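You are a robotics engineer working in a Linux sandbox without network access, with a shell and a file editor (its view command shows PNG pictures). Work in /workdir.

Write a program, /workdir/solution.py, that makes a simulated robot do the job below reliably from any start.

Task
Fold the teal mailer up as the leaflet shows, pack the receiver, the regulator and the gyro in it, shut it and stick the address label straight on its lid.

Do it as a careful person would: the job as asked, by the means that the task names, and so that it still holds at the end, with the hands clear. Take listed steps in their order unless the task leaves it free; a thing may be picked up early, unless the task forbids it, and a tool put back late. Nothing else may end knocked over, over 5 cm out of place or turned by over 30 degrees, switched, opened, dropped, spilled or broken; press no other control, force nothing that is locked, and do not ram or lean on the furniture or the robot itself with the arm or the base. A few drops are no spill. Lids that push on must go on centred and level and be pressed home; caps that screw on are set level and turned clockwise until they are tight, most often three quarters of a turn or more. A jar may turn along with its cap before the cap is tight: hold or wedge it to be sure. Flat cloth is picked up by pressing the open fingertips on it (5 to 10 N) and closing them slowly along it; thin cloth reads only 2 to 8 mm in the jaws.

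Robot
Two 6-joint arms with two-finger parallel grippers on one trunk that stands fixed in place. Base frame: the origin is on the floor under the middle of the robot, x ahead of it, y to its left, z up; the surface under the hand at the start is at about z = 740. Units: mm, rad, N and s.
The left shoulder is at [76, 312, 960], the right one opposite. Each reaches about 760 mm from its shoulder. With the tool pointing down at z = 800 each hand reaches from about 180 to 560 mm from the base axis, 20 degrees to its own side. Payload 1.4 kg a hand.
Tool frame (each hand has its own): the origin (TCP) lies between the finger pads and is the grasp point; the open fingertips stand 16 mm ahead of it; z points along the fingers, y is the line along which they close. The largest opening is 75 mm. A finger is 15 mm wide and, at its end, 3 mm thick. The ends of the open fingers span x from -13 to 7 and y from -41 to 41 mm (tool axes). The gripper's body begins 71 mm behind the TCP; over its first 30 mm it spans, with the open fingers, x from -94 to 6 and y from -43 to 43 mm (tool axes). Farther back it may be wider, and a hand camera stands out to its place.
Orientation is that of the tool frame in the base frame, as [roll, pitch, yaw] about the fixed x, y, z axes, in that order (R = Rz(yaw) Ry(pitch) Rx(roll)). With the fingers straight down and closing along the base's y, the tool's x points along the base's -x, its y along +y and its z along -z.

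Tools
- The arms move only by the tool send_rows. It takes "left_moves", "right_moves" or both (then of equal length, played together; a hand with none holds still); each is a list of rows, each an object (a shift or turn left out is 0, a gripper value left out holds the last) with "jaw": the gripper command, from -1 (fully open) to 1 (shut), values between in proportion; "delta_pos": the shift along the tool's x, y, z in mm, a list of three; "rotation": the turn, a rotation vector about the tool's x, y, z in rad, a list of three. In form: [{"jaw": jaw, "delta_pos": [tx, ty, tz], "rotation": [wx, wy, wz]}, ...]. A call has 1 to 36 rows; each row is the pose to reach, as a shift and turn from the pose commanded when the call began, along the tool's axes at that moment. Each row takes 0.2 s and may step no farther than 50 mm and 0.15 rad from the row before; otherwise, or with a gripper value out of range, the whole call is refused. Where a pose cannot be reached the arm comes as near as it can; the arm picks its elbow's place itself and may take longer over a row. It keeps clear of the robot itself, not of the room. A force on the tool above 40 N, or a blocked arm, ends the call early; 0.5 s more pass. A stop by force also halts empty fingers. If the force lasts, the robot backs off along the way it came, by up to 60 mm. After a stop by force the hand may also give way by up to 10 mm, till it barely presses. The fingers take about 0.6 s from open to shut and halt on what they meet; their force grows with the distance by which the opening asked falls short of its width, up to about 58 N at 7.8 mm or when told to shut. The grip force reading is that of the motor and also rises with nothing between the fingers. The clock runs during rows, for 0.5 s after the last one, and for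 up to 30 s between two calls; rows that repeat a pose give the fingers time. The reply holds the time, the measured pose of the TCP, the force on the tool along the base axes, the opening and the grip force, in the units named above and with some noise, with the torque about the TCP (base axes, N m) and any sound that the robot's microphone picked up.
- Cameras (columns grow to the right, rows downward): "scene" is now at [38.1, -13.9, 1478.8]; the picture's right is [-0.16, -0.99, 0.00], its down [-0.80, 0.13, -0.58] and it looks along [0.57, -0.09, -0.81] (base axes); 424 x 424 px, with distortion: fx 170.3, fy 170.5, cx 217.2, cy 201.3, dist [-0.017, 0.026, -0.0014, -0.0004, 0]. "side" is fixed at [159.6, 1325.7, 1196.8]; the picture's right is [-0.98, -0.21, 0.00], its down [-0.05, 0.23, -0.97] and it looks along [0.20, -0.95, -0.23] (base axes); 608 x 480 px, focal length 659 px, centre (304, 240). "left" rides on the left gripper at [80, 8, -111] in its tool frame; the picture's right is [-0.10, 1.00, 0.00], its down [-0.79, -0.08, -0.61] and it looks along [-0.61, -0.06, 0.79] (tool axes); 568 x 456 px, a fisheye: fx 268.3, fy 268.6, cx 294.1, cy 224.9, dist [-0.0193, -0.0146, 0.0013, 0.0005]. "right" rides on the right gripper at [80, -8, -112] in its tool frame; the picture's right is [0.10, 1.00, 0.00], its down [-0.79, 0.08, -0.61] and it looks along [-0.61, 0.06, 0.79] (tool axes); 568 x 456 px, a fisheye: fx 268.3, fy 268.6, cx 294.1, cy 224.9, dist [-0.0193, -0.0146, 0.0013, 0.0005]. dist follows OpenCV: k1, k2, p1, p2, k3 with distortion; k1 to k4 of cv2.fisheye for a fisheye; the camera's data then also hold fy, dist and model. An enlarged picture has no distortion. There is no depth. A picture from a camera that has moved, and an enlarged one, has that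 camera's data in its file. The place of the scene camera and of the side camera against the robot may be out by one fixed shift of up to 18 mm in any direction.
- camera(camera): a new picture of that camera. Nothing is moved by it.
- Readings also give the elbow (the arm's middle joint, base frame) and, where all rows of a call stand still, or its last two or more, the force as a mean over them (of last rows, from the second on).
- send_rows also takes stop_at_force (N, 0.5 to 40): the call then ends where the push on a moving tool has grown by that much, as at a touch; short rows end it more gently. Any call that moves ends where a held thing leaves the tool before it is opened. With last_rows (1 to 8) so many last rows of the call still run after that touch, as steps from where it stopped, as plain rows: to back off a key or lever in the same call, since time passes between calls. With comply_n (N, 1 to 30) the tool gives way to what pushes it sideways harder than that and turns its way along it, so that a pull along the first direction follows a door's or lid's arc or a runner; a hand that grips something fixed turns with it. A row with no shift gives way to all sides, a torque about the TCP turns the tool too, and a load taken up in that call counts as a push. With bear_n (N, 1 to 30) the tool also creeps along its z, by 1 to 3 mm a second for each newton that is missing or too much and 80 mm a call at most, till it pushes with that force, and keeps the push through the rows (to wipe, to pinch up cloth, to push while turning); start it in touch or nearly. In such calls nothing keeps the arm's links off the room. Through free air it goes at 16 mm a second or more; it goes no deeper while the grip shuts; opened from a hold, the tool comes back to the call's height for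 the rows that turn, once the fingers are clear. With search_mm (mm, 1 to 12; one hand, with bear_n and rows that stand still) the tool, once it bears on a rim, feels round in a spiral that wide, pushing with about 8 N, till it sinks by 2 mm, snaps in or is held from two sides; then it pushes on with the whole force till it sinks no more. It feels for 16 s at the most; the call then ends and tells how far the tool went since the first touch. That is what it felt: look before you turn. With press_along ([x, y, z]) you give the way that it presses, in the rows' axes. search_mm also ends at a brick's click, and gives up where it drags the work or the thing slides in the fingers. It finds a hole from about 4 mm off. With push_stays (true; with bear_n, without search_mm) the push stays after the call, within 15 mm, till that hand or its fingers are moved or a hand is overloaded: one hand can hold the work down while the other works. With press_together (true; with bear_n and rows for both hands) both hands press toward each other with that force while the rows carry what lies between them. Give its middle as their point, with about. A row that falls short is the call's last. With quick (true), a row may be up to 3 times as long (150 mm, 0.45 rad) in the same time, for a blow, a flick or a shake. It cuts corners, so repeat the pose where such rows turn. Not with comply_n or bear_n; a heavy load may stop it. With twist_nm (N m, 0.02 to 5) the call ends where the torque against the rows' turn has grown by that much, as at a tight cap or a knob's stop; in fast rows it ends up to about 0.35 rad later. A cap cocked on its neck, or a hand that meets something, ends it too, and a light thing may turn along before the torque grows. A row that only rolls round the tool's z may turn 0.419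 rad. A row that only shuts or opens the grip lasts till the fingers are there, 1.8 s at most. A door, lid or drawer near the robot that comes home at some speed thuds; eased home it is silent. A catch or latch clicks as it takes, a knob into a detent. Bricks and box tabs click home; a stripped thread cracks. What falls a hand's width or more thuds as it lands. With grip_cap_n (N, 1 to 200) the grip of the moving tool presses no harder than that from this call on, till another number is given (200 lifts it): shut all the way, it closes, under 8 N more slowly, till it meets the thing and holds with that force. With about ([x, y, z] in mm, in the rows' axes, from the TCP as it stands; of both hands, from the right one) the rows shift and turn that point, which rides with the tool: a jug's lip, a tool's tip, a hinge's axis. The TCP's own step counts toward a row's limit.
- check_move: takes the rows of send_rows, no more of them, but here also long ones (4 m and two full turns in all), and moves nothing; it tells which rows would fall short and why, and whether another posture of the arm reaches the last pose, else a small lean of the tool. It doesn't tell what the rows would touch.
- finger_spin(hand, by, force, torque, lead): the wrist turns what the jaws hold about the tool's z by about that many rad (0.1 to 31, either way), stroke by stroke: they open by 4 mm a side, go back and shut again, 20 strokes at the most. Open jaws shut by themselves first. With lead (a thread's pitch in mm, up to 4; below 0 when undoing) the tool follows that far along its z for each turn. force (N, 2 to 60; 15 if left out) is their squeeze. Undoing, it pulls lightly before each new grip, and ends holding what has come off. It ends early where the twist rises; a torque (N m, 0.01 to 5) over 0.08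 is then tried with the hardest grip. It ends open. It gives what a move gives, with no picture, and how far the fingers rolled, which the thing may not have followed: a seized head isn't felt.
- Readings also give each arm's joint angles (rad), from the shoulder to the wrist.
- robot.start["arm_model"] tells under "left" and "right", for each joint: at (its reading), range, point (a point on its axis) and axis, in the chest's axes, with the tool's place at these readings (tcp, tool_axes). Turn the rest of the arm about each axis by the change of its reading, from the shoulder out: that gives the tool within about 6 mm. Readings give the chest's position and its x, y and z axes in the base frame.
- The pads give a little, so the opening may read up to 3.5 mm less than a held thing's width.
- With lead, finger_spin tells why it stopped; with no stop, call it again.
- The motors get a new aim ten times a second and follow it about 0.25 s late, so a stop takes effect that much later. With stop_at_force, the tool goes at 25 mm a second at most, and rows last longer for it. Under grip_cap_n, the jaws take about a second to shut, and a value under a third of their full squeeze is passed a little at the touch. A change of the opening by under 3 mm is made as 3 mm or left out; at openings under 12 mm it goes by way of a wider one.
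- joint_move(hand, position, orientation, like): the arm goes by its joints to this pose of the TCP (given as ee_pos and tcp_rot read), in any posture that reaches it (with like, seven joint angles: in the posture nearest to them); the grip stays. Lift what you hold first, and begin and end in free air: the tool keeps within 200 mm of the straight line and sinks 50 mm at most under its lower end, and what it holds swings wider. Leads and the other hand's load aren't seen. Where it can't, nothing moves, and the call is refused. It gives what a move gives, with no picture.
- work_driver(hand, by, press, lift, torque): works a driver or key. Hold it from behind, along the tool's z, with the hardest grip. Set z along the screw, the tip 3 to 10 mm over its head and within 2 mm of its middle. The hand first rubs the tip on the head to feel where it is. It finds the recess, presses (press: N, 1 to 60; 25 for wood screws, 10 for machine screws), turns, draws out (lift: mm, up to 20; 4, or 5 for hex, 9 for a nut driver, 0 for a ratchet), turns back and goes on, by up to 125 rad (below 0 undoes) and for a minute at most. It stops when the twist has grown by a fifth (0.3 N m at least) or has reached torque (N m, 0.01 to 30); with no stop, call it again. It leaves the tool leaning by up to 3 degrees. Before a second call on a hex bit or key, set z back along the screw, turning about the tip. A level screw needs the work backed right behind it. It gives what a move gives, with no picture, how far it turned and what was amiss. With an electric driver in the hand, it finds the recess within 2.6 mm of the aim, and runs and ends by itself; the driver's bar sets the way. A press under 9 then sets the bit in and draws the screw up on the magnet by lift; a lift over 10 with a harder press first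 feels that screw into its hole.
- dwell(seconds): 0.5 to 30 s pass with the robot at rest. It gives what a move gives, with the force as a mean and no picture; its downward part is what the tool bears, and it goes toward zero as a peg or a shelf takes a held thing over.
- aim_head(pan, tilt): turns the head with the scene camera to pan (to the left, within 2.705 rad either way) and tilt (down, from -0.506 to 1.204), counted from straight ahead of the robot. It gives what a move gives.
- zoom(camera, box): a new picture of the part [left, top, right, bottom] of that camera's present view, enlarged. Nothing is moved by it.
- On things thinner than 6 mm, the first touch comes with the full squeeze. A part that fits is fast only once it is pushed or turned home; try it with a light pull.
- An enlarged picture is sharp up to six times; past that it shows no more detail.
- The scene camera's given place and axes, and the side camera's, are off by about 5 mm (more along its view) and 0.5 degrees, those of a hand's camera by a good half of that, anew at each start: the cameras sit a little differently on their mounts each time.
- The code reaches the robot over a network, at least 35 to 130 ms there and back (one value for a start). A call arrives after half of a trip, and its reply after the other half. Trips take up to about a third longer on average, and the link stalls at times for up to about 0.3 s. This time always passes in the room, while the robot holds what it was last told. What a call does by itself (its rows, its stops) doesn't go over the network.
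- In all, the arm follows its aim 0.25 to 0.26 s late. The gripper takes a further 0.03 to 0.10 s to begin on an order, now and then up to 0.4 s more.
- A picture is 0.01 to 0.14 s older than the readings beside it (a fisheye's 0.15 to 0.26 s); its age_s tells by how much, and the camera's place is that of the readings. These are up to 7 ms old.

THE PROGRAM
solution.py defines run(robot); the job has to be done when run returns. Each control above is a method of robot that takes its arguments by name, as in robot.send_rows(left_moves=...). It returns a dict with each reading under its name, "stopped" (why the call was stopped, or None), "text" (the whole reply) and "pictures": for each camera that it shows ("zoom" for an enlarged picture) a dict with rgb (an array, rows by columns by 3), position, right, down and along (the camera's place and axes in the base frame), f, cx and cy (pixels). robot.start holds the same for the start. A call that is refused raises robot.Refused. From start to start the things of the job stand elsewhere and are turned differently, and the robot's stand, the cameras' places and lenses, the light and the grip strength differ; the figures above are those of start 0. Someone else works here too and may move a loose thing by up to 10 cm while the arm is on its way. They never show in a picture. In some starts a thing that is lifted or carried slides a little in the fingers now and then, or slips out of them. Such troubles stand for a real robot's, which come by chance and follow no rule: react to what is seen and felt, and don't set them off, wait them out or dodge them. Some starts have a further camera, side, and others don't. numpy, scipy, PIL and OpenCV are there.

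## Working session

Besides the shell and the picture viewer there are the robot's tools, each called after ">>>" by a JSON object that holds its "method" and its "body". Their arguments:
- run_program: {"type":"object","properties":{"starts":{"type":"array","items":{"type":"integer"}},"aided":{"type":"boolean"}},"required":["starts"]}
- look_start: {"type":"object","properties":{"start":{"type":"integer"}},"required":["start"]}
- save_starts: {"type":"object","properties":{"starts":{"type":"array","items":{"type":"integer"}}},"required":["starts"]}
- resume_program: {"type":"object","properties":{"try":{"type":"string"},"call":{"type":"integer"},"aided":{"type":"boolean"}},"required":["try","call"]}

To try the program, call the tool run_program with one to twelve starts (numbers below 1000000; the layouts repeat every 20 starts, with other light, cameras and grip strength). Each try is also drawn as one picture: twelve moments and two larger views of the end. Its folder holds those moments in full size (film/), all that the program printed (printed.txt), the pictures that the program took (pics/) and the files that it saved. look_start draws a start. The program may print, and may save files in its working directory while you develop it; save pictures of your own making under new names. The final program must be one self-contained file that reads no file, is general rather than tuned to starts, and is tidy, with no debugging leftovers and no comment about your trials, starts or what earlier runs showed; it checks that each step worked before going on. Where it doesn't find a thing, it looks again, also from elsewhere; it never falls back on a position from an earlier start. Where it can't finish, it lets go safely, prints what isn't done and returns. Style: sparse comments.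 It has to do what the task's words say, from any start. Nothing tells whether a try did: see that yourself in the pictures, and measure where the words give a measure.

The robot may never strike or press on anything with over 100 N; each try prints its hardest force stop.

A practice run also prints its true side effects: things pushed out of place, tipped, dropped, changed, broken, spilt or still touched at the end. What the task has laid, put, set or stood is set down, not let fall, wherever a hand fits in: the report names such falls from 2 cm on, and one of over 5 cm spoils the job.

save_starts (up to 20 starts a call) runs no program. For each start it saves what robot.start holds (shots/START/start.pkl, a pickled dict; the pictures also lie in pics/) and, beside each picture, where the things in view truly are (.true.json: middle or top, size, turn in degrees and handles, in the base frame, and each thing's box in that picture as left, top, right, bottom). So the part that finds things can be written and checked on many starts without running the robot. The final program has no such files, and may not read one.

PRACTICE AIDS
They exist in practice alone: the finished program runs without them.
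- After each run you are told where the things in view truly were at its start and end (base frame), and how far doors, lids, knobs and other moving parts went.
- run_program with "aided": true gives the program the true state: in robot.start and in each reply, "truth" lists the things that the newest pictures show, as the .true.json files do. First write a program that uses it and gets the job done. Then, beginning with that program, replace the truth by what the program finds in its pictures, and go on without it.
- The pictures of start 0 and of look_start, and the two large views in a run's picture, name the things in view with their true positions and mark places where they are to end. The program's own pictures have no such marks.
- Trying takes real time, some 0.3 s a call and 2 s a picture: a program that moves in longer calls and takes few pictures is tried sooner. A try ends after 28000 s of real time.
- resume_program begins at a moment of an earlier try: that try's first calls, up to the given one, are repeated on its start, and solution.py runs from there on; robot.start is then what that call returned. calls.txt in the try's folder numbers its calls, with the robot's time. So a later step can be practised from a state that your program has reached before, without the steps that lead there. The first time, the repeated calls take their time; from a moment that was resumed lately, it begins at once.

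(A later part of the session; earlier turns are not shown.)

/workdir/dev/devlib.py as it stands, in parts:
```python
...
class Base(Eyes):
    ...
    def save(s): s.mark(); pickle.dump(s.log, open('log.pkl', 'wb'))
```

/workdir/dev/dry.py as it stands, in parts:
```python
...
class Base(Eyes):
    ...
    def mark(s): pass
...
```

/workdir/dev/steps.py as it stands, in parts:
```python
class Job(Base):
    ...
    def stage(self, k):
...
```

```bash
cd /workdir; cat dev/box.py dev/sight.py dev/poses.py
```

```text
# ---------------------------------------------------------------- the mailer
# Its frame: the middle of the base on the table, x along it to the right, y toward the lid.

CARD = 3.0
FRONT, SIDE, EAR, LID, TUCK, WING, TOP, INNER = 56.5, 93.2, 90.0, 119.1, 228.4, 83.0, 156.3, 163.05


def both(half):
    return half + [(-x, y) for x, y in half[::-1]]


def make_panels():
    """For each panel: its parent, a point of its crease, the way it extends, its flat outline."""
    ear = [(90, 60), (138.6, 60), (142.2, 63.5), (142.2, 101.5), (117.4, 115.4), (90, 117.5)]
    wing = [(83, 121.5), (95, 125), (108, 132), (121, 145.3), (135.4, 167.8), (135.4, 203), (83, 221.7)]
    panels = {
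        'base': (None, (0, 0), (0, 1), both([(SIDE, -FRONT), (SIDE, FRONT)])),
        'front': ('base', (0, -FRONT), (0, -1), both([(4, -109), (10, -114), (11, -119.3), (90, -119.3), (90, -FRONT)])),
        'back': ('base', (0, FRONT), (0, 1), both([(90, FRONT), (90, LID)])),
        'lid': ('back', (0, LID), (0, 1), both([(82.7, LID), (82.7, TUCK)])),
        'tuck': ('lid', (0, TUCK), (0, 1), both([(77, TUCK), (77, 266), (74.5, 275), (67, 282.5), (58, 285)]))}
    for s, tag in ((1, '+'), (-1, '-')):
        for name, parent, at, outline in (
                ('front ear', 'front', EAR, [(x, -y) for x, y in ear[::-1]]), ('back ear', 'back', EAR, ear),
                ('wing', 'lid', WING, wing),
                ('outer', 'base', SIDE, [(SIDE, -56.8), (TOP, -56.8), (TOP, 56.8), (SIDE, 56.8)]),
                ('top', 'outer' + tag, TOP, [(TOP, -53.3), (INNER, -53.3), (INNER, 53.3), (TOP, 53.3)]),
                ('inner', 'top' + tag, INNER, [(INNER, -53.3), (224, -50.7), (224, 50.7), (INNER, 53.3)])):
            panels[name + tag] = (parent, (s * at, 0), (s, 0), [(s * x, y) for x, y in outline[::s]])
    return panels


PANELS = make_panels()


def fold(angles):
    """For each panel the turn and shift that take its flat points to their places."""
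    frames = {}
    for name, (parent, at, way, _) in PANELS.items():
        R, t = frames.get(parent, (np.eye(3), np.zeros(3)))
        Q = turn(V(way[1], -way[0], 0) * np.radians(angles.get(name, 0)))
        c = V(*at, CARD / 2)
        frames[name] = (R @ Q, t + R @ (c - Q @ c))
    return frames


def folded(panel, point, angles):
    R, t = fold(angles)[panel]
    return R @ V(*point) + t


# ---------------------------------------------------------------- sight
# A solid is a list of prisms, each two matching rings of points. Tints are log(R/G), log(B/G).

TINTS = {'table': (0.19, -0.33), 'grey': (0, 0), 'teal': (-0.62, 0), 'green': (-0.48, -0.45),
         'blue': (-0.26, 0.38), 'yellow': (0.17, -1.2), 'white': (9, 9)}
INKS = {'teal': (-1, 0.6, 0.4), 'green': (-0.5, 1, -0.5), 'blue': (-0.7, -0.3, 1), 'yellow': (0.5, 0.5, -1), 'white': (0, 0, 0.6)}
KIND = {name: k for k, name in enumerate(TINTS)}
BEHIND = {'teal': ('table',), 'white': ('table', 'teal', 'grey')}


def sort_colours(cam):
    """Gives each pixel one of the kinds, with the table as the measure of cast and brightness."""
    cam['soft'] = cv2.GaussianBlur(cam['rgb'].astype(np.float32), (0, 0), 0.7)
    level = np.log(cam['soft'] + 4)
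    tint = level[..., ::2] - level[..., 1:2]
    wood = (np.linalg.norm(tint - TINTS['table'], axis=-1) < 0.16) & (level[..., 1] > 4)
    light = np.median(level[wood][:, 1]) if wood.sum() > 500 else 5.0
    if wood.sum() > 500:
        tint = tint - np.median(tint[wood], 0) + TINTS['table']
    kinds = np.argmin([((tint - t) ** 2).sum(-1) for t in TINTS.values()], 0)
    kinds[level[..., 1] < light - 1.9] = KIND['grey']
    kinds[(kinds == KIND['grey']) & (level[..., 1] > light - 0.3)] = KIND['white']
    cam['kinds'] = kinds
    return cam


def sample(image, u, order=0, outside=-1):
    return map_coordinates(image, [u[..., 1] - 0.5, u[..., 0] - 0.5], order=order, cval=outside)


def prism(outline, height, step=5):
    corners = np.array(outline, float)
    ring = [a + (b - a) * t for a, b in zip(corners, np.roll(corners, -1, 0))
            for n in [max(int(np.linalg.norm(b - a) / step), 1)] for t in np.r_[0.001, np.arange(0.5, n) / n, 0.999]]
    return np.array([np.c_[ring, [z] * len(ring)] for z in (0, height)])


def block(length, width, height):
    return prism(V((-1, -1), (1, -1), (1, 1), (-1, 1)) * (length / 2, width / 2), height, 3)


def paint(shape, rings):
    mask = np.zeros(shape, np.uint8)
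    for ring in rings:
        cv2.fillPoly(mask, [np.round((np.clip(ring, -2000, 3000) - 0.5) * 16).astype(np.int32)], 1, shift=4)
    return mask


def silhouette(cam, solid):
    """The solid's points on its outline in a picture: their numbers, pixels and outward normals."""
    pixels = [project(cam, p) for p in solid]
    mask = paint(cam['kinds'].shape, [ring for p in pixels for ring in p])
    found, first = [], 0
    for u in pixels:
        along = np.roll(u[0], -1, 0) - np.roll(u[0], 1, 0)
        n = along[:, ::-1] * (1, -1) / (np.linalg.norm(along, axis=1, keepdims=True) + 1e-9)
        n *= np.sign((n * np.linalg.norm(along, axis=1, keepdims=True) * u[0]).sum())
        k = np.arange(len(n))
        ring = (u * n).sum(-1).argmax(0)
        found.append((first + ring * len(n) + k, u[ring, k], n))
        first += 2 * len(n)
    k, u, n = (np.concatenate(c) for c in zip(*found))
    free = (sample(mask, u + 1.6 * n, 0, 1) == 0) & (sample(mask, u + 4 * n, 0, 1) == 0)
    return k[free], u[free], n[free]


def fit(cam, colour, model, spread, reach):
    """Moves model(x) till its outline lies on the edges of that colour, seeking them within reach (pixels).
    Gives x, its covariance, the number of points that agree and their share among those in sight."""
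    spread = np.array(spread, float)
    ink = cam['soft'] @ np.float32(INKS[colour])
    behind = [KIND[k] for k in BEHIND.get(colour, ('table', 'white', 'teal'))]
    points = lambda x: np.vstack([p.reshape(-1, 3) for p in model(x)])
    x = np.zeros(len(spread))
    for r in np.maximum(reach * V(1, 1, 0.8, 0.6, 0.4, 0.25, 0.15, 0.1, 0), 2.5):
        k, u, n = silhouette(cam, model(x))
        s = np.arange(-r - 3, r + 3.01, 0.5)
        line = u[:, None] + s[:, None] * n[:, None]
        kinds, shade = sample(cam['kinds'], line), sample(ink, line, 1)
        fall = (shade[:, 4:-8] - shade[:, 8:-4]) * (kinds[:, :-12] == KIND[colour]) * np.isin(kinds[:, 12:], behind)
        fall = fall * (1 - 0.4 * np.abs(s[6:-6]) / r)
        gap, seen = s[6:-6][fall.argmax(1)], fall.max(1, initial=0) > 4
        J = np.stack([((project(cam, points(x + e)[k]) - u) * n).sum(1) * 100 for e in np.diag(spread / 100)], 1)
        step = np.zeros(len(x))
        for _ in range(6):
            weight = seen / ((r / 3) ** 2 + (gap - J @ step) ** 2)
            A = J.T @ (J * weight[:, None]) + np.eye(len(x))
            step = np.linalg.solve(A, J.T @ (weight * gap) - x / spread)
        x = x + step * spread
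    agree = (seen & (np.abs(gap - J @ step) < 1.6)).sum()
    clash = ((kinds[:, 0] == KIND['table']) | (kinds[:, -1] == KIND[colour])).sum()
    return x, np.linalg.inv(A) * np.outer(spread, spread), agree, agree / (agree + clash + 1e-9)


def search(cam, colour, solid, centre, reach, turns, grain=3.0):
    """The shift and turn about a point that lay a solid best over that colour, within reach (mm)."""
    def shadow(P):
        d = P - cam['p']
        return (cam['p'] + d * (centre[2] - cam['p'][2]) / np.minimum(d[..., 2:], -1) - centre)[..., :2] / grain
    half = int(max(np.linalg.norm(shadow(p), axis=-1).max() for p in solid) + 6)
    wide = half + int(reach / grain)
    grid = np.stack(np.meshgrid(*[np.arange(-wide, wide) + 0.5] * 2, 0), -1)[:, :, 0] * grain + centre
    kinds = sample(cam['kinds'], project(cam, grid))
    against = [KIND[k] for k in BEHIND.get(colour, ('table', 'white', 'teal'))]
    votes = (kinds == KIND[colour]).astype(np.float32) - np.isin(kinds, against)
    best = (-np.inf,)
    for a in np.radians(turns):
        mask = paint((2 * half, 2 * half), [half + ring for p in solid for ring in shadow(centre + (p - centre) @ rz(a).T)])
        rim = cv2.dilate(mask, np.ones((9, 9), np.uint8)) - mask
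        _, score, _, where = cv2.minMaxLoc(cv2.matchTemplate(votes, mask - np.float32(rim), cv2.TM_CCORR))
        best = max(best, (score / (mask.sum() + rim.sum()), *((V(*where) + half - wide) * grain), a))
    return V(*best[1:3], 0), best[3], best[0]


CARDS = {name: prism(panel[3], CARD) for name, panel in PANELS.items()}


def mailer(O, M, angles):
    return [CARDS[name] @ (M @ R).T + (O + M @ t) for name, (R, t) in fold(angles).items()]


# ---------------------------------------------------------------- the job
# Steps are written for the right hand at work and the left one holding; s = -1 mirrors them.

SHUT, OPEN = 1.0, -1.0
UP = V(0, 0, 1)
FREE = (0, 0, 0)
BACK = 88
TAG = {1: '+', -1: '-'}
WALLS = {s: {name + tag: 90 for name in ('front ear', 'back ear', 'outer', 'top', 'inner')} for s, tag in TAG.items()}
# colour, size and place along the mailer
PARTS = {'receiver': ('green', (56, 34, 16), 0), 'gyro': ('yellow', (42, 30, 16), 48), 'regulator': ('blue', (52, 32, 18), -48)}
LABEL, LABEL_Z = block(85, 70, 0.2), TABLE + 75


def finger_edges():
    back = np.arange(0, 72, 2.0)
    slope, thick = np.interp(back, (0, 48, 59, 69), (-6, -48, -60, -94)), np.interp(back, (0, 28, 76), (3, 7, 25))
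    return np.vstack([np.stack([x + 0 * back, y, -back], 1) for x in (slope, 6.5) for y in (thick, 0 * back)])


FINGER = finger_edges()


def jaw_for(width):
    return 1 - width / 37.5


def at(p=None, R=None, jaw=None, F=None):
    return p, R, jaw, F


def lean(x, y, heading):
    """Fingers down and leaning toward x and y, the camera on the side given in degrees."""
    return ori((x, y, -1), (cosd(heading), sind(heading), 0))


SQUARE = rz(-np.pi / 2)
PRY, PIN, HOLD, DRAG = lean(-0.09, 0.2, -90), lean(0.45, 0.35, -142), lean(0.35, 0, 188), lean(-0.6, 0.25, -15)
ASIDE = V(230, -40, 170), lean(-0.3, 0.2, -60)
PINCH = V(-56, -58.3, 38), lean(0.75, 0.05, 180)


def mirrored(point):
    p, R, jaw, F = point
    flip = V(-1, 1, 1)
    return (None if p is None else flip * p, None if R is None else flip[:, None] * R * V(1, -1, 1), jaw, None if F is None else flip * F)


def corner(R, way):
    """From the middle of the shut fingertips to their corner that lies farthest this way."""
    return R @ (np.tanh(8 * (R.T @ V(*way))) * V(6.5, 3, 0))


def blend(x, keys, values):
    return V(*[np.interp(x, keys, column) for column in np.transpose(values)])


def behind(panel, point, angles, R, force=0.0):
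    """The shut fingers just touching a panel's outer face, their tips at this point of it."""
    Q, t = fold(angles)[panel]
    P = np.vstack([FINGER, FINGER * V(1, -1, 1)]) @ R.T @ Q + V(*point, 0)
    outline = np.array(PANELS[panel][3], np.float32)
    depth = max(z for x, y, z in P if cv2.pointPolygonTest(outline, (x, y), True) > -1)
    return at(Q @ V(*point, -depth) + t, R, SHUT, force * Q[:, 2])
```

```bash
cd /workdir; cat dev/eyes.py dev/devlib.py dev/e.py dev/d4.py mont
```

```text
class Stuck(Exception):
    pass


VIEWS = [((140, -30, 190), (0, 0.6, -125)), ((140, 100, 190), (-1.6, 0.2, -160)), ((140, 40, 150), (-1.6, 0.6, -90)),
         ((80, 40, 150), (-1.6, 0.6, 15)), ((80, 100, 120), (-1, -0.15, 15)), ((140, 100, 45), (0, 0.2, -55)),
         ((140, -30, 45), (0, -0.15, -55)), ((110, 30, 45), (-0.3, 0.55, -90))]


class Eyes(Motion):
    """Keeps track of the mailer (O, M, angles) and moves the hands in its frame."""

    def __init__(self, robot):
        super().__init__(robot)
        self.O, self.M, self.angles = V(400, 0, TABLE), SQUARE, {}
        self.head, self.scene, self.mount = np.zeros(6), None, {}
        for h, arm in self.arm.items():
            cam, (p, R) = camera_of(robot.start['pictures'][h]), arm.read
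            self.mount[h] = R.T @ (cam['p'] - p), R.T @ cam['R']

    def hands(self, s):
        return HANDS[::s]

    def world(self, s, point):
        p, R, jaw, F = (*point, None, None, None)[:4]
        M = self.M * V(s, 1, 1)
        return (None if p is None else self.O + M @ V(*p), None if R is None else M @ R * V(1, s, 1), jaw,
                None if F is None else M @ V(*F))

    def go(self, s, work=None, hold=None, speed=180.0, rate=0.65, **extra):
        paths = {h: [self.world(s, w) for w in (way if isinstance(way, list) else [way])]
                 for h, way in zip(self.hands(s), (work, hold)) if way is not None}
        return self.move(paths, speed, rate, **extra)

    def fly(self, s, work=None, hold=None):
        return self.travel({h: self.world(s, w)[:3] for h, w in zip(self.hands(s), (work, hold)) if w is not None})

    def pair(self, spot, p, R):
        """Both hands go to mirrored poses about a spot on the table."""
        self.travel({h: (spot + SQUARE @ (V(s, 1, 1) * p), SQUARE * V(s, 1, 1) @ R * V(1, s, 1), SHUT) for h, s in SIGN.items()})

    def park(self):
        self.pair(V(400, 0, TABLE), (400, -170, 210), lean(0, 0, -125))

    def tip(self, s, k=0):
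        """Where the working (k = 0) or the holding hand's fingertips are meant to be."""
        return V(s, 1, 1) * (self.M.T @ (self.aim(self.hands(s)[k])[0] - self.O))

    def felt(self, s, k=0):
        """Where they are."""
        return V(s, 1, 1) * (self.M.T @ (self.pose(self.hands(s)[k])[0] - self.O))

    def wait(self, seconds):
        self.call('dwell', seconds=seconds)

    def hand_view(self, h):
        cam = camera_of(self.call('camera', camera=h)['pictures'][h])
        p, R = self.arm[h].eye(self.arm[h].q)
        return sort_colours({**cam, 'p': p + R @ self.mount[h][0], 'R': R @ self.mount[h][1]})

    def scene_view(self, centre=None, half=None):
        """The head's whole picture, or an enlarged one of the place around a point."""
        if centre is None:
            cam = camera_of(self.call('camera', camera='scene')['pictures']['scene'])
            self.scene = {**cam, 'rgb': None, 'size': cam['rgb'].shape[1::-1]}
        else:
            half = min(half * self.scene['f'] / np.linalg.norm(centre - self.scene['p']), min(self.scene['size']) / 2 - 1)
            u = np.clip(project(self.scene, centre), half, V(*self.scene['size']) - half)
            cam = camera_of(self.call('zoom', camera='scene', box=[*(u - half).tolist(), *(u + half).tolist()])['pictures']['zoom'])
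        return sort_colours({**cam, 'p': cam['p'] + self.head[:3], 'R': turn(self.head[3:]) @ cam['R']})

    def fit_flat(self, cam):
        O, M = self.O, self.M
        x, _, agree, share = fit(cam, 'teal', lambda x: mailer(O + V(*x[:2], 0), rz(x[2]) @ M, {}), (15, 15, 0.1), 14)
        return (O + V(*x[:2], 0), rz(x[2]) @ M) if agree > 100 and share > 0.8 else None

    def find_blank(self):
        cam = self.scene_view()
        self.O, self.M = V(380, 0, TABLE), SQUARE
        shift, spin, _ = search(cam, 'teal', mailer(self.O, self.M, {}), self.O, 280, range(-180, 180, 4), 5)
        self.O, self.M = self.O + shift, rz(spin) @ self.M
        cam = self.scene_view(self.O + 80 * self.M[:, 1], 330)
        found = self.fit_flat(cam)
        if found:
            self.O, self.M = found
            return cam

    def gauge(self, h, first):
        """Where a hand stands against the flat blank, by its camera, and how sure that is."""
        cam, arm, blank = self.hand_view(h), self.arm[h], mailer(self.O, self.M, {})
        p, R = arm.eye(arm.q)
        x, doubt, agree, share = fit(cam, 'teal', lambda x: [p + x[:3] + (P - p) @ turn(x[3:]).T for P in blank],
                                     [12] * 3 + [0.06] * 3, 36 if first else 24)
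        print(h, x[:3], np.degrees(x[3:]), agree, round(share, 2), np.sqrt(np.diag(doubt))[:3])  #D
        if agree > 100 and share > 0.8:
            back = self.M.T @ turn(-x[3:])
            weight = np.linalg.cholesky(np.linalg.inv(doubt + np.diag([0.7 ** 2] * 3 + [0.003 ** 2] * 3))).T
            return h, arm.q, self.M.T @ (p - self.O) - back @ x[:3], back @ R, weight

    def adjust(self, views, O, M):
        """Fits both arms' errors and the blank's place to all that the hands saw. Gives the worst misfit."""
        spread = np.r_[Arm.SPREAD, Arm.SPREAD, 15, 15, 0.03]
        cals = lambda x: dict(zip(HANDS, x[:36].reshape(2, 18) + Arm.USUAL))

        def misfit(x):
            out, cal, origin, axes = [x / spread], cals(x), O + V(*x[36:38], 0), rz(x[38]) @ M
            for h, q, p, R, weight in views:
                at_p, at_R = self.arm[h].eye(q, cal[h])
                out.append(weight @ np.r_[origin + axes @ p - at_p, turn_of(axes @ R @ at_R.T)])
            return np.concatenate(out)
        best = least_squares(misfit, np.zeros(39), x_scale=spread, max_nfev=5)
        for h, cal in cals(best.x).items():
            self.arm[h].cal = cal
        self.O, self.M = O + V(*best.x[36:38], 0), rz(best.x[38]) @ M
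        return np.abs(best.fun[39:]).max()

    def calibrate(self):
        """Learns the true places of both hands and of the head's camera from the flat blank."""
        self.head = np.zeros(6)
        self.park()
        overview = self.find_blank()
        if not overview:
            return False
        O, M, views = self.O, self.M, []
        spot = V(np.clip(O[0] + 50, 340, 420), np.clip(O[1], -45, 45), TABLE)
        for k, (p, R) in enumerate(VIEWS):
            self.pair(spot, p, lean(*R))
            self.wait(0.5)
            views += filter(None, [self.gauge(h, k < 2) for h in HANDS])
            worst = self.adjust(views, O, M)
        if worst > 5 or min(sum(v[0] == h for v in views) for h in HANDS) < len(VIEWS) - 2:
            return False
        blank, eye = mailer(self.O, self.M, {}), overview['p']
        x, _, agree, share = fit(overview, 'teal', lambda x: [eye + (P - eye - x[:3]) @ turn(x[3:]) for P in blank], [10] * 3 + [0.01] * 3, 26)
        self.head = x
        print('head', x[:3], np.degrees(x[3:]), agree, share, 'worst', worst)  #D
        return agree > 100 and share > 0.8

    def locate(self, *creases):
        """Finds the mailer anew, with the angles of these creases. Gives how far it had moved, or None."""
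        def model(x):
            return mailer(O + V(*x[:2], 0), rz(x[2]) @ M, {**self.angles, **angles(x)})

        def angles(x):
            return {name: self.angles.get(name, 0) + a for name, a in zip(creases, x[3:])}
        O, M = self.O, self.M
        for wide in (False, True):
            if wide:
                shift, spin, _ = search(self.scene_view(O, 420), 'teal', mailer(O, M, self.angles), O, 130, range(-45, 46, 3), 4)
                O, M = O + shift, rz(spin) @ M
            cam = self.scene_view(O + M @ V(0, 70, 30), 290)
            x, _, agree, share = fit(cam, 'teal', model, (10, 10, 0.06, *[10] * len(creases)), 18)
            print('  locate', wide, x[:2], np.degrees(x[2]).round(1), {k: round(a) for k, a in angles(x).items()}, agree, round(share, 2))  #D
            if agree > 50 and share > 0.7:
                O, M = O + V(*x[:2], 0), rz(x[2]) @ M
                moved = np.linalg.norm(O - self.O) + 200 * np.linalg.norm(turn_of(M @ self.M.T))
                self.O, self.M, self.angles = O, M, {**self.angles, **angles(x)}
                return moved

    def survey(self):
        """Notes which parts of the table other things take up."""
        cam = self.scene_view(V(400, 0, TABLE), 540)
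        self.edge = min(P[..., 0].min() for P in mailer(self.O, self.M, {}))
        grid = np.stack(np.meshgrid(np.arange(self.edge + 10, 800, 5), np.arange(-520, 520, 5), TABLE), -1)[:, :, 0]
        taken = ~np.isin(sample(cam['kinds'], project(cam, grid)), (KIND['table'], KIND['teal']))
        self.taken = grid[cv2.morphologyEx(np.uint8(taken), cv2.MORPH_OPEN, np.ones((3, 3), np.uint8)) > 0]

    def corridor(self):
        """The bounds of the free table to the right and left of where the mailer is folded."""
        y = self.taken[np.abs(self.taken[:, 0] - 400) < 80, 1]
        return y[y < self.O[1] - 80].max(initial=-480), y[y > self.O[1] + 80].min(initial=480)

    def ease(self, s, work=(), hold=()):
        return [self.arm[h].ease(*self.world(s, w)[:2]) for h, way in zip(self.hands(s), (work, hold)) for w in way]

import pickle, base64
np.set_printoptions(precision=1, suppress=True, linewidth=200)
SHORT = {'front wall':'F','back wall':'B','lid':'L','right outer wall':'Ro','right wall top':'Rt','right inner wall':'Ri','left outer wall':'Lo','left wall top':'Lt','left inner wall':'Li','right front ear':'Rfe','left front ear':'Lfe','right back ear':'Rbe','left back ear':'Lbe','right lid wing':'Rw','left lid wing':'Lw','tuck flap':'T'}
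class Base(Eyes):
    def __init__(s, robot):
        s.log = []; s.T = {}; s.n = 0
        super().__init__(robot)
        if STATE:
            st = pickle.loads(base64.b64decode(STATE))
            for h in HANDS: s.arm[h].__dict__.update(st['arm'][h])
            s.__dict__.update(st['vars'])
    def mark(s):
        pickle.dump(dict(arm={h: s.arm[h].__dict__ for h in HANDS}, vars={k: v for k, v in s.__dict__.items() if k not in ('log', 'robot', 'arm', 'reply')}), open(f'state{s.n}.pkl', 'wb')); print('MARK', s.n)
    def note(s, r):
        for t in r.get('truth', []): s.T[t['name'].replace('teal mailer ', '')] = t
        return super().note(r)
    def call(s, name, **k):
        r = super().call(name, **k); s.n += 1; s.log.append((name, k, r))
        e = ' | '.join(l for l in r['text'].split('\n') if not l.startswith(('left_', 'right_', 'clock', 'chest', 'head', 'left joints allow', 'right joints allow', 'stops so far')))
        if e and name not in ('zoom', 'camera'): print(f'[{s.n}]  !', e[:250])
        return r
    def frame(s):
        m = s.T['teal mailer']; s.O = V(m['centre'][0], m['centre'][1], 740); s.M = rz(np.radians(m['yaw']))
    def st(s, sd, tag='', both=False, only=False):
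        tr = {t['name'].replace('teal mailer ', ''): t for t in s.reply.get('truth', [])}
        m = tr.get('teal mailer'); S = V(sd,1,1); I = lambda v: ','.join(f'{x:.0f}' for x in np.round(v)+0.)
        mm = '' if m is None else f"box {I(s.M.T@(V(*m['centre'])-s.O))} {m['yaw']-np.degrees(np.arctan2(s.M[1,0], s.M[0,0])):.0f}" + (f" t{m['tilt']}" if m['tilt'] else '')
        o = ''
        for h in HANDS[::sd][:1+both-only]:
            o += f" {h[0]} {I(S*(s.M.T@(s.pose(h)[0]-s.O)))} d {I(S*(s.M.T@(s.aim(h)[0]-s.pose(h)[0])))} F {I(S*(s.M.T@V(*s.reply[h+'_force'])))}" + (f" w{s.width(h):.0f}" if s.width(h) > 1 else '')
        print(f'[{s.n}]', tag, o, mm, ' '.join(f"{SHORT.get(n, n)}={t['now']:.0f}" for n, t in tr.items() if 'now' in t and abs(t['now']) > 1.5))
    def lk(s, cam, P, half): return s.scene_view(s.O+s.M@V(*P), half)
    def see(s, sd, tag): s.lk('scene', (0, 70, 30), 290); s.st(sd, tag)
    def lab(s, sd, tag):
        s.lk('scene', (0, 0, 70), 110); t = s.T['address label']; m = s.T['teal mailer']; s.st(sd, tag, True)
        print('   label', rz(-np.radians(m['yaw']))@(V(*t['centre'])-m['centre']), t['yaw']-m['yaw'], t['tilt'], t['foot_top_z'])
    def cam(s, c): return s.call('camera', camera=c)
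    def save(s): s.mark(); pickle.dump(s.log, open('log.pkl', 'wb'))
def run(robot):
    b = Job(robot)
    b.call('aim_head', pan=0, tilt=1.08)
    ok = b.calibrate()
    m = b.T['teal mailer']; print(ok, b.O - m['centre'], np.degrees(np.arctan2(b.M[1,0], b.M[0,0])) - m['yaw'])
    for h in HANDS: x = b.arm[h].cal; print(h, np.degrees(x[:6]), x[6:9], np.degrees(x[9:12]), x[12:15], np.degrees(x[15:]))
    b.save()
from dry import *
import io,contextlib
for n in map(int,sys.argv[1].split(',')):
    b=Job(n); b.verbose=False; b.slack=.6; print('==',n,LAY[n])
    for k in range(9):
        with contextlib.redirect_stdout(io.StringIO()) as f: b.stage(k)
        o=b.sumup()+''.join(l for l in f.getvalue().replace('np.float64','').split('\n') if l.startswith('label'))
        if o and str(k) in sys.argv[2]: print('  ',k,o)
    print('   time',round(b.time))
#!/usr/bin/env python3
import sys,glob
from PIL import Image, ImageDraw
# mont run cols size n1 n2 ...   (numbers of pics, or all)
run=sorted(glob.glob(f'/workdir/runs/{int(sys.argv[1]):03d}_*'))[0] if sys.argv[1].isdigit() else sys.argv[1]
cols=int(sys.argv[2]); W=int(sys.argv[3]); fs=[]
for a in sys.argv[4:] or ['all']:
    if a=='all': fs+=[f for f in sorted(glob.glob(run+'/pics/*.png')) if '/000_' not in f]
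    elif '-' in a and a.replace('-','').isdigit():
        lo,hi=map(int,a.split('-'))
        for n in range(lo,hi+1): fs+=sorted(glob.glob(run+f'/pics/{n:03d}_*.png'))
    elif a.isdigit(): fs+=sorted(glob.glob(run+f'/pics/{int(a):03d}_*.png'))
    else: fs+=sorted(glob.glob(run+'/'+a))
ims=[Image.open(f).convert('RGB') for f in fs]
ims=[m.resize((W,int(m.size[1]*W/m.size[0])),Image.LANCZOS) for m in ims]
H=max(m.size[1] for m in ims); rows=(len(ims)+cols-1)//cols
o=Image.new('RGB',(W*min(cols,len(ims)),H*rows))
for i,(m,f) in enumerate(zip(ims,fs)):
    ImageDraw.Draw(m).text((3,3),f.split('/')[-1][:-4],fill=(255,0,0)); o.paste(m,((i%cols)*W,(i//cols)*H))
o.save('/workdir/pics/a.png'); print(o.size,len(ims))
```

```bash
cd /workdir; cat dev/dry.py dev/geo.py | head -230; ls runs | tail -5
```

```text
"""dry run: steps against a fake robot; prints the tightest clearances of each call"""
import sys; sys.path.insert(0,'/workdir/dev')
exec(open('/workdir/dev/geo.py').read())
from lay import truth
exec(open('/workdir/dev/sight.py').read()+open('/workdir/dev/poses.py').read()+open('/workdir/dev/eyes.py').read())
LAST={}
_fold=fold
def fold(angles):
    LAST.update(angles); return _fold(angles)
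class W(tuple): pass
_S={}
def cloud(A):
    k=tuple(sorted((n,round(float(v))) for n,v in A.items()))
    if k not in _S:
        if 'flat' not in _S: _S['flat']=sheet({},5)
        F=_fold(A); P={n:v@F[n][0].T+F[n][1] for n,v in _S['flat'].items()}
        Q=np.vstack(list(P.values()))
        if 'tip' in A: c=V(0,-FRONT,0); Q=np.vstack([v if n.startswith('front') else (v-c)@rx(np.radians(A['tip'])).T+c for n,v in P.items()])
        _S[k]=(cKDTree(Q),np.concatenate([[n]*len(v) for n,v in P.items()]))
    return _S[k]
def things(n):
    T=truth(n); P=np.array([T[k]['centre'] for k in ('receiver','regulator','gyro')]); d=np.linalg.svd(P[:,:2]-P[:,:2].mean(0))[2][0]; l=T['address label']; L=rz(np.radians(l['yaw']))
    B={'tray':(V(*P.mean(0)[:2],746),rz(np.arctan2(d[1],d[0])),V(125,70,6)),'feeder':(V(*l['centre'][:2],777.5)+L@V(0,48,0),L,V(60,59,37.5)),'label':(V(*l['centre']),L,V(42,35,1)),
       'leaflet':(V(LAY[n][0]+[365,366,295,335,333,295,358,322,335,365,338,330,320,312,322,327,335,375,345,318][n],LAY[n][1]-20,740)+ry(np.radians(35))@V(0,0,150),ry(np.radians(35)),V(2,250,150))}
    for k in ('receiver','regulator','gyro','sunscreen'):
        if k in T: B[k]=(V(*T[k]['centre']),rz(np.radians(T[k]['yaw'])),V(*T[k]['size'])/2)
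    return B
def apart(P,B): return np.linalg.norm(np.maximum(np.abs((P-B[0])@B[1])-B[2],0),axis=1).min()
class Base(Eyes):
    verbose=True; slack=.6; picking=False
    def __init__(s,n):
        L=LAY[n]; s.B=things(n); s.truth=truth(n); s.angles={}; s.worst={}
        s.arm={h:Arm(h) for h in HANDS}; s.O,s.M=frame(*L); s.A={}; s.w={h:75 for h in HANDS}; s.time=0; s.rows=[]; s.draw=[]; s.wa={}; s.clicks=2
        for h,a in s.arm.items():
            a.q=a.goal=a.drive=a.ik(V(315,-250*a.sign,957),ori((0,0,-1),(-1,0,0)))[0]; a.sent=a.read=a.fk(a.q)
    def pose(s,h): return s.aim(h)
    def locate(s,*a): return 0
    def see(s,*a): pass
    def lab(s,*a): pass
    def settle(s,*a): pass
    def hand_view(s,*a): pass
    def calibrate(s): pass
    def scene_view(s,*a): pass
    def survey(s):
        s.edge=min(P[...,0].min() for P in mailer(s.O,s.M,{})); g=np.stack(np.meshgrid(np.arange(s.edge+10,800,5),np.arange(-520,520,5),740.),-1).reshape(-1,3); ok=g[:,0]>s.B['leaflet'][0][0]-86
        for k,B in s.B.items():
            if k!='leaflet': ok|=(np.abs((g-B[0])@B[1])[:,:2]<B[2][:2]).all(1)
        s.taken=g[ok]
    def st(s,*a,**k): pass
    def mark(s): pass
    def lk(s,*a): pass
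    def width(s,h): return s.w[h]
    def call(s,name,**k): s.time+=k.get('seconds',0)+.2
    def move(s,paths,*a,**k):
        n=max(len(w) for w in paths.values()); s.ways=None
        for i in range(n):
            s.wa=s.was[i] if getattr(s,'was',None) and i<len(s.was) else s.wa
            Motion.move(s,{h:[w[min(i,len(w)-1)]] for h,w in paths.items()},*a,**k)
        s.was=None; s.time+=.7; s.report(); return True
    def travel(s,*a,**k): Motion.travel(s,*a,**k); s.time+=.7; s.report(); return True
    def play(s,steps,**k):
        n=len(next(iter(steps.values()))); s.time+=.2*n
        for i in range(n):
            D={}
            for h,seq in steps.items():
                a=s.arm[h]; q,jaw,F=seq[i]; a.q=a.goal=q; a.push=F
                if jaw is not None: s.w[h]=(1-jaw)*37.5
            if i==n-1 or i%3==2: s.look_over(list(steps),i==n-1)
        return True
    def look_over(s,hs,end):
        T,names=cloud({**s.A,**s.wa}); H={}; R=s.rows
        for h,a in s.arm.items():
            P=parts(a,a.q,s.w[h]); H[h]={n:(v-s.O)@s.M for n,v in P.items()}
            if h in hs:
                m=np.minimum(a.q-a.LOW,a.HIGH-a.q); R.append((h[0]+' m',np.degrees(m.min()),f'j{m.argmin()+1}')); R.append((h[0]+' elbow',np.degrees(a.q[2]-a.LOW[2]),''))
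                d=a.q+a.give(a.q,a.push)
                R.append((h[0]+' plank',min(plank(np.vstack(list(x.values()))) for x in (P,parts(a,d,s.w[h]))),''))
                Q=np.vstack(list(P.values())); R+=[(h[0]+' obst '+k,apart(v,B),n) for k,B in s.B.items() if apart(Q[::20],B)<70 for n,v in P.items() if not(n=='finger' and (k=='label' or k=='tray' and s.picking))]
            for n,v in H[h].items():
                if s.O[2]>750: continue
                if not end and s.wa: continue
                d,i=T.query(v,distance_upper_bound=14)
                for nm in set(names[i[d<14]]):
                    if n!='finger' or FINGERS: R.append((f'{h[0]} {n}:{nm}',d[d<14][names[i[d<14]]==nm].min()-1.5,''))
                R.append((f'{h[0]} {n}:table',v[:,2].min()+(15 if n=='finger' else 0),'') ) if n!='finger' or (h in hs and a.push[2]>-1) else None
        Q=T.data[::7]@s.M.T+s.O; R+=[('card '+k,apart(Q,B),'') for k,B in s.B.items() if s.O[2]<750]
        Ql=np.vstack(list(H['left'].values()))[::2]; R.append(('gap',cKDTree(Ql).query(np.vstack(list(H['right'].values()))[::2],distance_upper_bound=60)[0].min(),'')); s.H=H
    def report(s):
        f=sys._getframe(2)
        while f.f_code.co_name in ('go','fly','press','both'): f=f.f_back
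        B={}
        for k,v,t in s.rows:
            if k not in B or v<B[k][0]: B[k]=(v,t)
        lim=lambda k: 18 if k.endswith(' m') else 40 if 'elbow' in k else 30 if 'plank' in k else 20 if k=='gap' or 'table' in k or 'obst' in k else 2 if 'finger' in k or 'card' in k else 9
        o=' '.join(f'{k}={v:.0f}{t}' for k,(v,t) in B.items() if v<lim(k))
        for k,(v,t) in B.items():
            if v<lim(k)*s.slack and 'finger' not in k and v<s.worst.get(k,(999,))[0]: s.worst[k]=(v,t,f'{f.f_code.co_name}:{f.f_lineno}')
        if o and s.verbose: print(f'  {f.f_code.co_name}:{f.f_lineno}',o)
        s.rows=[]
    def sumup(s): o=' '.join(f'{k}={v:.0f}{t}@{w}' for k,(v,t,w) in s.worst.items()); s.worst={}; return o
    def pic(s,tag=''):
        ims=[]; T,_=cloud({**s.A,**s.wa})
        for A in (V([1,0,0],[0,-1,0],[0,0,1]),V([1,0,0],[0,0,-1],[0,-1,0]),V([0,1,0],[0,0,-1],[1,0,0])):
            im=np.full((330,420,3),255,np.uint8); L=[(T.data,(150,150,0))]+[(v,{'finger':(0,0,200),'cam':(0,160,0)}.get(n,(60,60,60) if k=='right' else (160,100,100))) for k in s.H for n,v in s.H[k].items() if n!='fore']
            Q=np.vstack([v@A.T for v,c in L]); C=np.vstack([np.tile(c,(len(v),1)) for v,c in L]); o=Q[:,2].argsort(); u=(Q[o,:2]*.85+[210,165 if A[2,2] else 310]).astype(int); ok=(u>=0).all(1)&(u<[420,330]).all(1)
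            im[u[ok,1],u[ok,0]]=C[o][ok]; cv2.putText(im,tag,(3,12),0,.4,(0,0,0)); ims.append(im)
        s.draw.append(np.hstack(ims))
FINGERS='-f' in sys.argv
exec(compile(open('/workdir/dev/steps.py').read(),'steps.py','exec'))
_at=at
def at(*a,**k):
    w=W(_at(*a,**k)); w.A=dict(LAST); return w
_go=Job.go
def go(s,sd,work=None,hold=None,**k):
    ws=work if isinstance(work,list) else [work]; s.was=[]; cur=s.wa
    for w in ws:
        A=getattr(w,'A',None)
        if A: cur={(n.replace('+','-') if sd<0 else n):v for n,v in A.items()}
        s.was.append(cur)
    LAST.clear(); return _go(s,sd,work,hold,**k)
Job.go=go
_grip=Job.grip
def grip(s,back,front=0,*a):
    w=_grip(s,back,front,*a); w.A['tip']=front; LAST['tip']=front; return w
Job.grip=grip
def done(b,**A): b.A.update({k.replace('_',' ').replace('P','+').replace('N','-'):v for k,v in A.items()}); b.wa={}; LAST.clear()

def spot(s,cam,colour,shape,centre,*a,**k):
    n={'green':'receiver','blue':'regulator','yellow':'gyro','white':'address label'}[colour]; t=s.truth[n]
    return V(*t['centre'][:2],centre[2]),rz(np.radians(t['yaw']))
Job.spot=spot
_put=Job.put; _pick=Job.pick
def pick(s,name,*a):
    s.B.pop(name); s.picking=True; s.width=lambda h:PARTS[name][1][1]; r=_pick(s,name,*a); s.picking=False; del s.width; return r
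def put(s,name,*a):
    s.width=lambda h:PARTS[name][1][1]; _put(s,name,*a); del s.width; s.truth[name]['centre']=s.O
Job.put=put; Job.pick=pick
def after(name,f):
    old=getattr(Job,name)
    def g(s,*a,**k):
        LAST.clear(); r=old(s,*a,**k); s.A.update(f(s,*a) or {}); s.wa={}; LAST.clear(); return r
    setattr(Job,name,g)
_cb=Job.press
def press(s,*a,**k):
    for w in k.get('work') if isinstance(k.get('work'),list) else []: w.A={}
    return _cb(s,*a,**k)
Job.press=press
after('choose_start',lambda s:{})
after('break_front',lambda s,sd:{'front':26,'back':53,'wing'+TAG[sd]:27})
after('crease_front',lambda s,*a:{'front':85}); after('crease_back',lambda s,*a:{'back':86})
after('fold_ear',lambda s,sd,w:{w+' ear'+TAG[sd]:86}); after('flatten_wing',lambda s,sd:{'wing'+TAG[sd]:0})
after('roll_side',lambda s,sd:WALLS[sd]); after('twist_wing',lambda s,sd:{'wing'+TAG[sd]:67}); after('squeeze_wing',lambda s,sd:{'wing'+TAG[sd]:98})
after('fold_tuck',lambda s,sd:{'tuck':57}); after('shut_lid',lambda s,sd:{'tuck':90,'lid':90,'back':90}); after('label_grasp',lambda *a:{})
Job.seat=(lambda old:lambda s,sd:old(s,sd) or True)(Job.seat)
"""offline checks: hand shape, distances, drawing"""
import sys; sys.path.insert(0,'/workdir/dev')
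exec(open('/workdir/dev/core.py').read()+open('/workdir/dev/box.py').read())
from scipy.spatial import cKDTree
np.set_printoptions(precision=1, suppress=True, linewidth=200)
def _finger():
    P=[]
    for z in np.arange(16,-59,-4.):
        x0=np.interp(-z,[-16,32,43,53],[-6,-48,-60,-94]); t=np.interp(-z,[-16,12,60],[3,7,25])
        for x in np.linspace(x0,6.5,max(int((6.5-x0)/5),2)+1): P+=[(x,0,z),(x,t,z)]
        for y in np.arange(0,t,5): P+=[(x0,y,z),(6.5,y,z)]
    return np.array(P)
FING=_finger()
def _box(lo,hi,d=8):
    g=np.stack(np.meshgrid(*[np.linspace(a,b,int((b-a)/d)+2) for a,b in zip(lo,hi)],indexing='ij'),-1).reshape(-1,3)
    return g[((g==lo)|(g==hi)).any(1)]
def _cyl(a,b,r,d=9):
    a,b=V(*a),V(*b); z=unit(b-a); x=unit(np.cross(z,[.3,.5,.81])); y=np.cross(z,x)
    return np.array([a+(b-a)*t+r*(np.cos(u)*x+np.sin(u)*y) for t in np.linspace(0,1,int(np.linalg.norm(b-a)/d)+2) for u in np.arange(0,6.28,d/r)]+[a,b])
BODY=np.vstack([_box((-94,-43,-86),(6,43,-60)),_cyl((-44,0,-86),(-44,0,-195),29),_box((-92,-15,-108),(-72,15,-86))])
CAMB=np.vstack([_box((-15,-5,-126),(80,5,-116)),_box((74,-18,-134),(100,18,-106))])
def parts(arm,q,width):
    p,R,sh,el,wr,hub,mo=arm.fk(q,True)
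    f=np.vstack([(FING+[0,width/2,0])*[1,s,1] for s in (1,-1)])
    ac=rz(arm.sign*q[0])[:,1]
    return dict(finger=p+f@R.T, body=p+BODY@R.T, cam=p+CAMB@R.T,
        wrist=np.vstack([_cyl(hub-mo*30,hub-mo*100,31),_cyl(wr-ac*42,wr+ac*42,33),_cyl(wr,hub,40)]), fore=_cyl(wr,el,36,14))
def sheet(angles,d=4):
    out={}
    for n,(R,t) in fold(angles).items():
        o=np.array(PANELS[n][3],np.float32); lo,hi=o.min(0),o.max(0)
        g=[(x,y) for x in np.arange(lo[0],hi[0],d) for y in np.arange(lo[1],hi[1],d) if cv2.pointPolygonTest(o,(float(x),float(y)),False)>0]
        for a,b in zip(o,np.roll(o,1,0)): g+=[a+(b-a)*u for u in np.linspace(0,1,int(np.linalg.norm(b-a)/2)+2)]
        g=np.array(g); out[n]=np.c_[g,np.full(len(g),1.5)]@R.T+t
    return out
def plank(P):
    d=np.maximum(np.abs(P-[0,0,830])-[160,450,30],0); return np.linalg.norm(d,axis=1).min()
def frame(x,y,yaw): return V(x,y,740),rz(np.radians(yaw))
def check(F,angles,tag='',draw=None,**hands):
    """hands: r=(tip,R,width) in the M frame"""
    O,M=F; S=sheet(angles); names=np.concatenate([[n]*len(v) for n,v in S.items()]); T=cKDTree(np.vstack(list(S.values()))); H={}; out=tag
    for k,(tip,R,w) in hands.items():
        a=Arm({'r':'right','l':'left'}[k]); q,m=a.ik(O+M@V(*tip)-M@R@TIP,M@R); P=parts(a,q,w); j=np.minimum(q-a.LOW,a.HIGH-q).argmin()
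        out+=f' | {k} m{np.degrees(m):.0f}(j{j+1}) plank{plank(np.vstack(list(P.values()))):.0f}'
        P={n:(v-O)@M for n,v in P.items()}; H[k]=P
        for n,v in P.items():
            d,i=T.query(v); b=d.argmin()
            if d[b]<15: out+=f' {n}:{names[i[b]]}={d[b]-1.5:.0f}'
            if n!='finger' and v[:,2].min()<15: out+=f' {n}:table={v[:,2].min():.0f}'
    if len(H)==2:
        d=[(cKDTree(v).query(u)[0].min(),n,m) for n,u in H['r'].items() for m,v in H['l'].items()]; d=min(d); out+=f' | gap {d[0]:.0f} {d[1]}-{d[2]}'
    print(out)
    if draw is not None:
        ims=[]
        for A in (V([1,0,0],[0,-1,0],[0,0,1]),V([1,0,0],[0,0,-1],[0,-1,0]),V([0,1,0],[0,0,-1],[1,0,0])):
            im=np.full((330,420,3),255,np.uint8); L=[(np.vstack(list(S.values())),(150,150,0))]+[(v,{'finger':(0,0,200),'cam':(0,160,0)}.get(n,(60,60,60) if k=='r' else (160,100,100))) for k in H for n,v in H[k].items() if n!='fore']
            Q=np.vstack([v@A.T for v,c in L]); C=np.vstack([np.tile(c,(len(v),1)) for v,c in L]); o=Q[:,2].argsort(); u=(Q[o,:2]*.75+[210,165 if A[2,2] else 300]).astype(int); ok=(u>=0).all(1)&(u<[420,330]).all(1)
            im[u[ok,1],u[ok,0]]=C[o][ok]; cv2.putText(im,tag,(3,12),0,.4,(0,0,0)); ims.append(im)
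        draw.append(np.hstack(ims))
def show(draw): cv2.imwrite('/workdir/pics/a.png',np.vstack(draw))
LAY=[(334,-87,-80),(237,4,-77),(294,-36,-70),(259,39,-109),(258,-112,-104),(399,-82,-75),(279,-43,-100),(263,-44,-102),(263,9,-109),(394,142,-101),(356,-23,-76),(333,47,-114),(411,-11,-71),(349,-32,-84),(374,-110,-62),(257,-3,-98),(277,-100,-113),(348,-40,-73),(311,-14,-72),(281,49,-76)]
def mir(tip,z,x,w=0,s=1): m=V(s,1,1); return (V(*tip)*m,ori(V(*z)*m,V(*x)*m),w)
077_start18
078_start1
078_start12
078_start18
078_start9
```

```bash
cd /workdir; cat > dev/e.py <<'E'
STAGES = range(0, 3)
def run(robot):
    b = Job(robot)
    try:
        for k in STAGES:
            b.stage(k); print('clock', b.reply['clock']); b.mark()
    except Exception:
        import traceback; traceback.print_exc()
    b.save()
E
./mk dev/e.py
```

```text
(no output)
```

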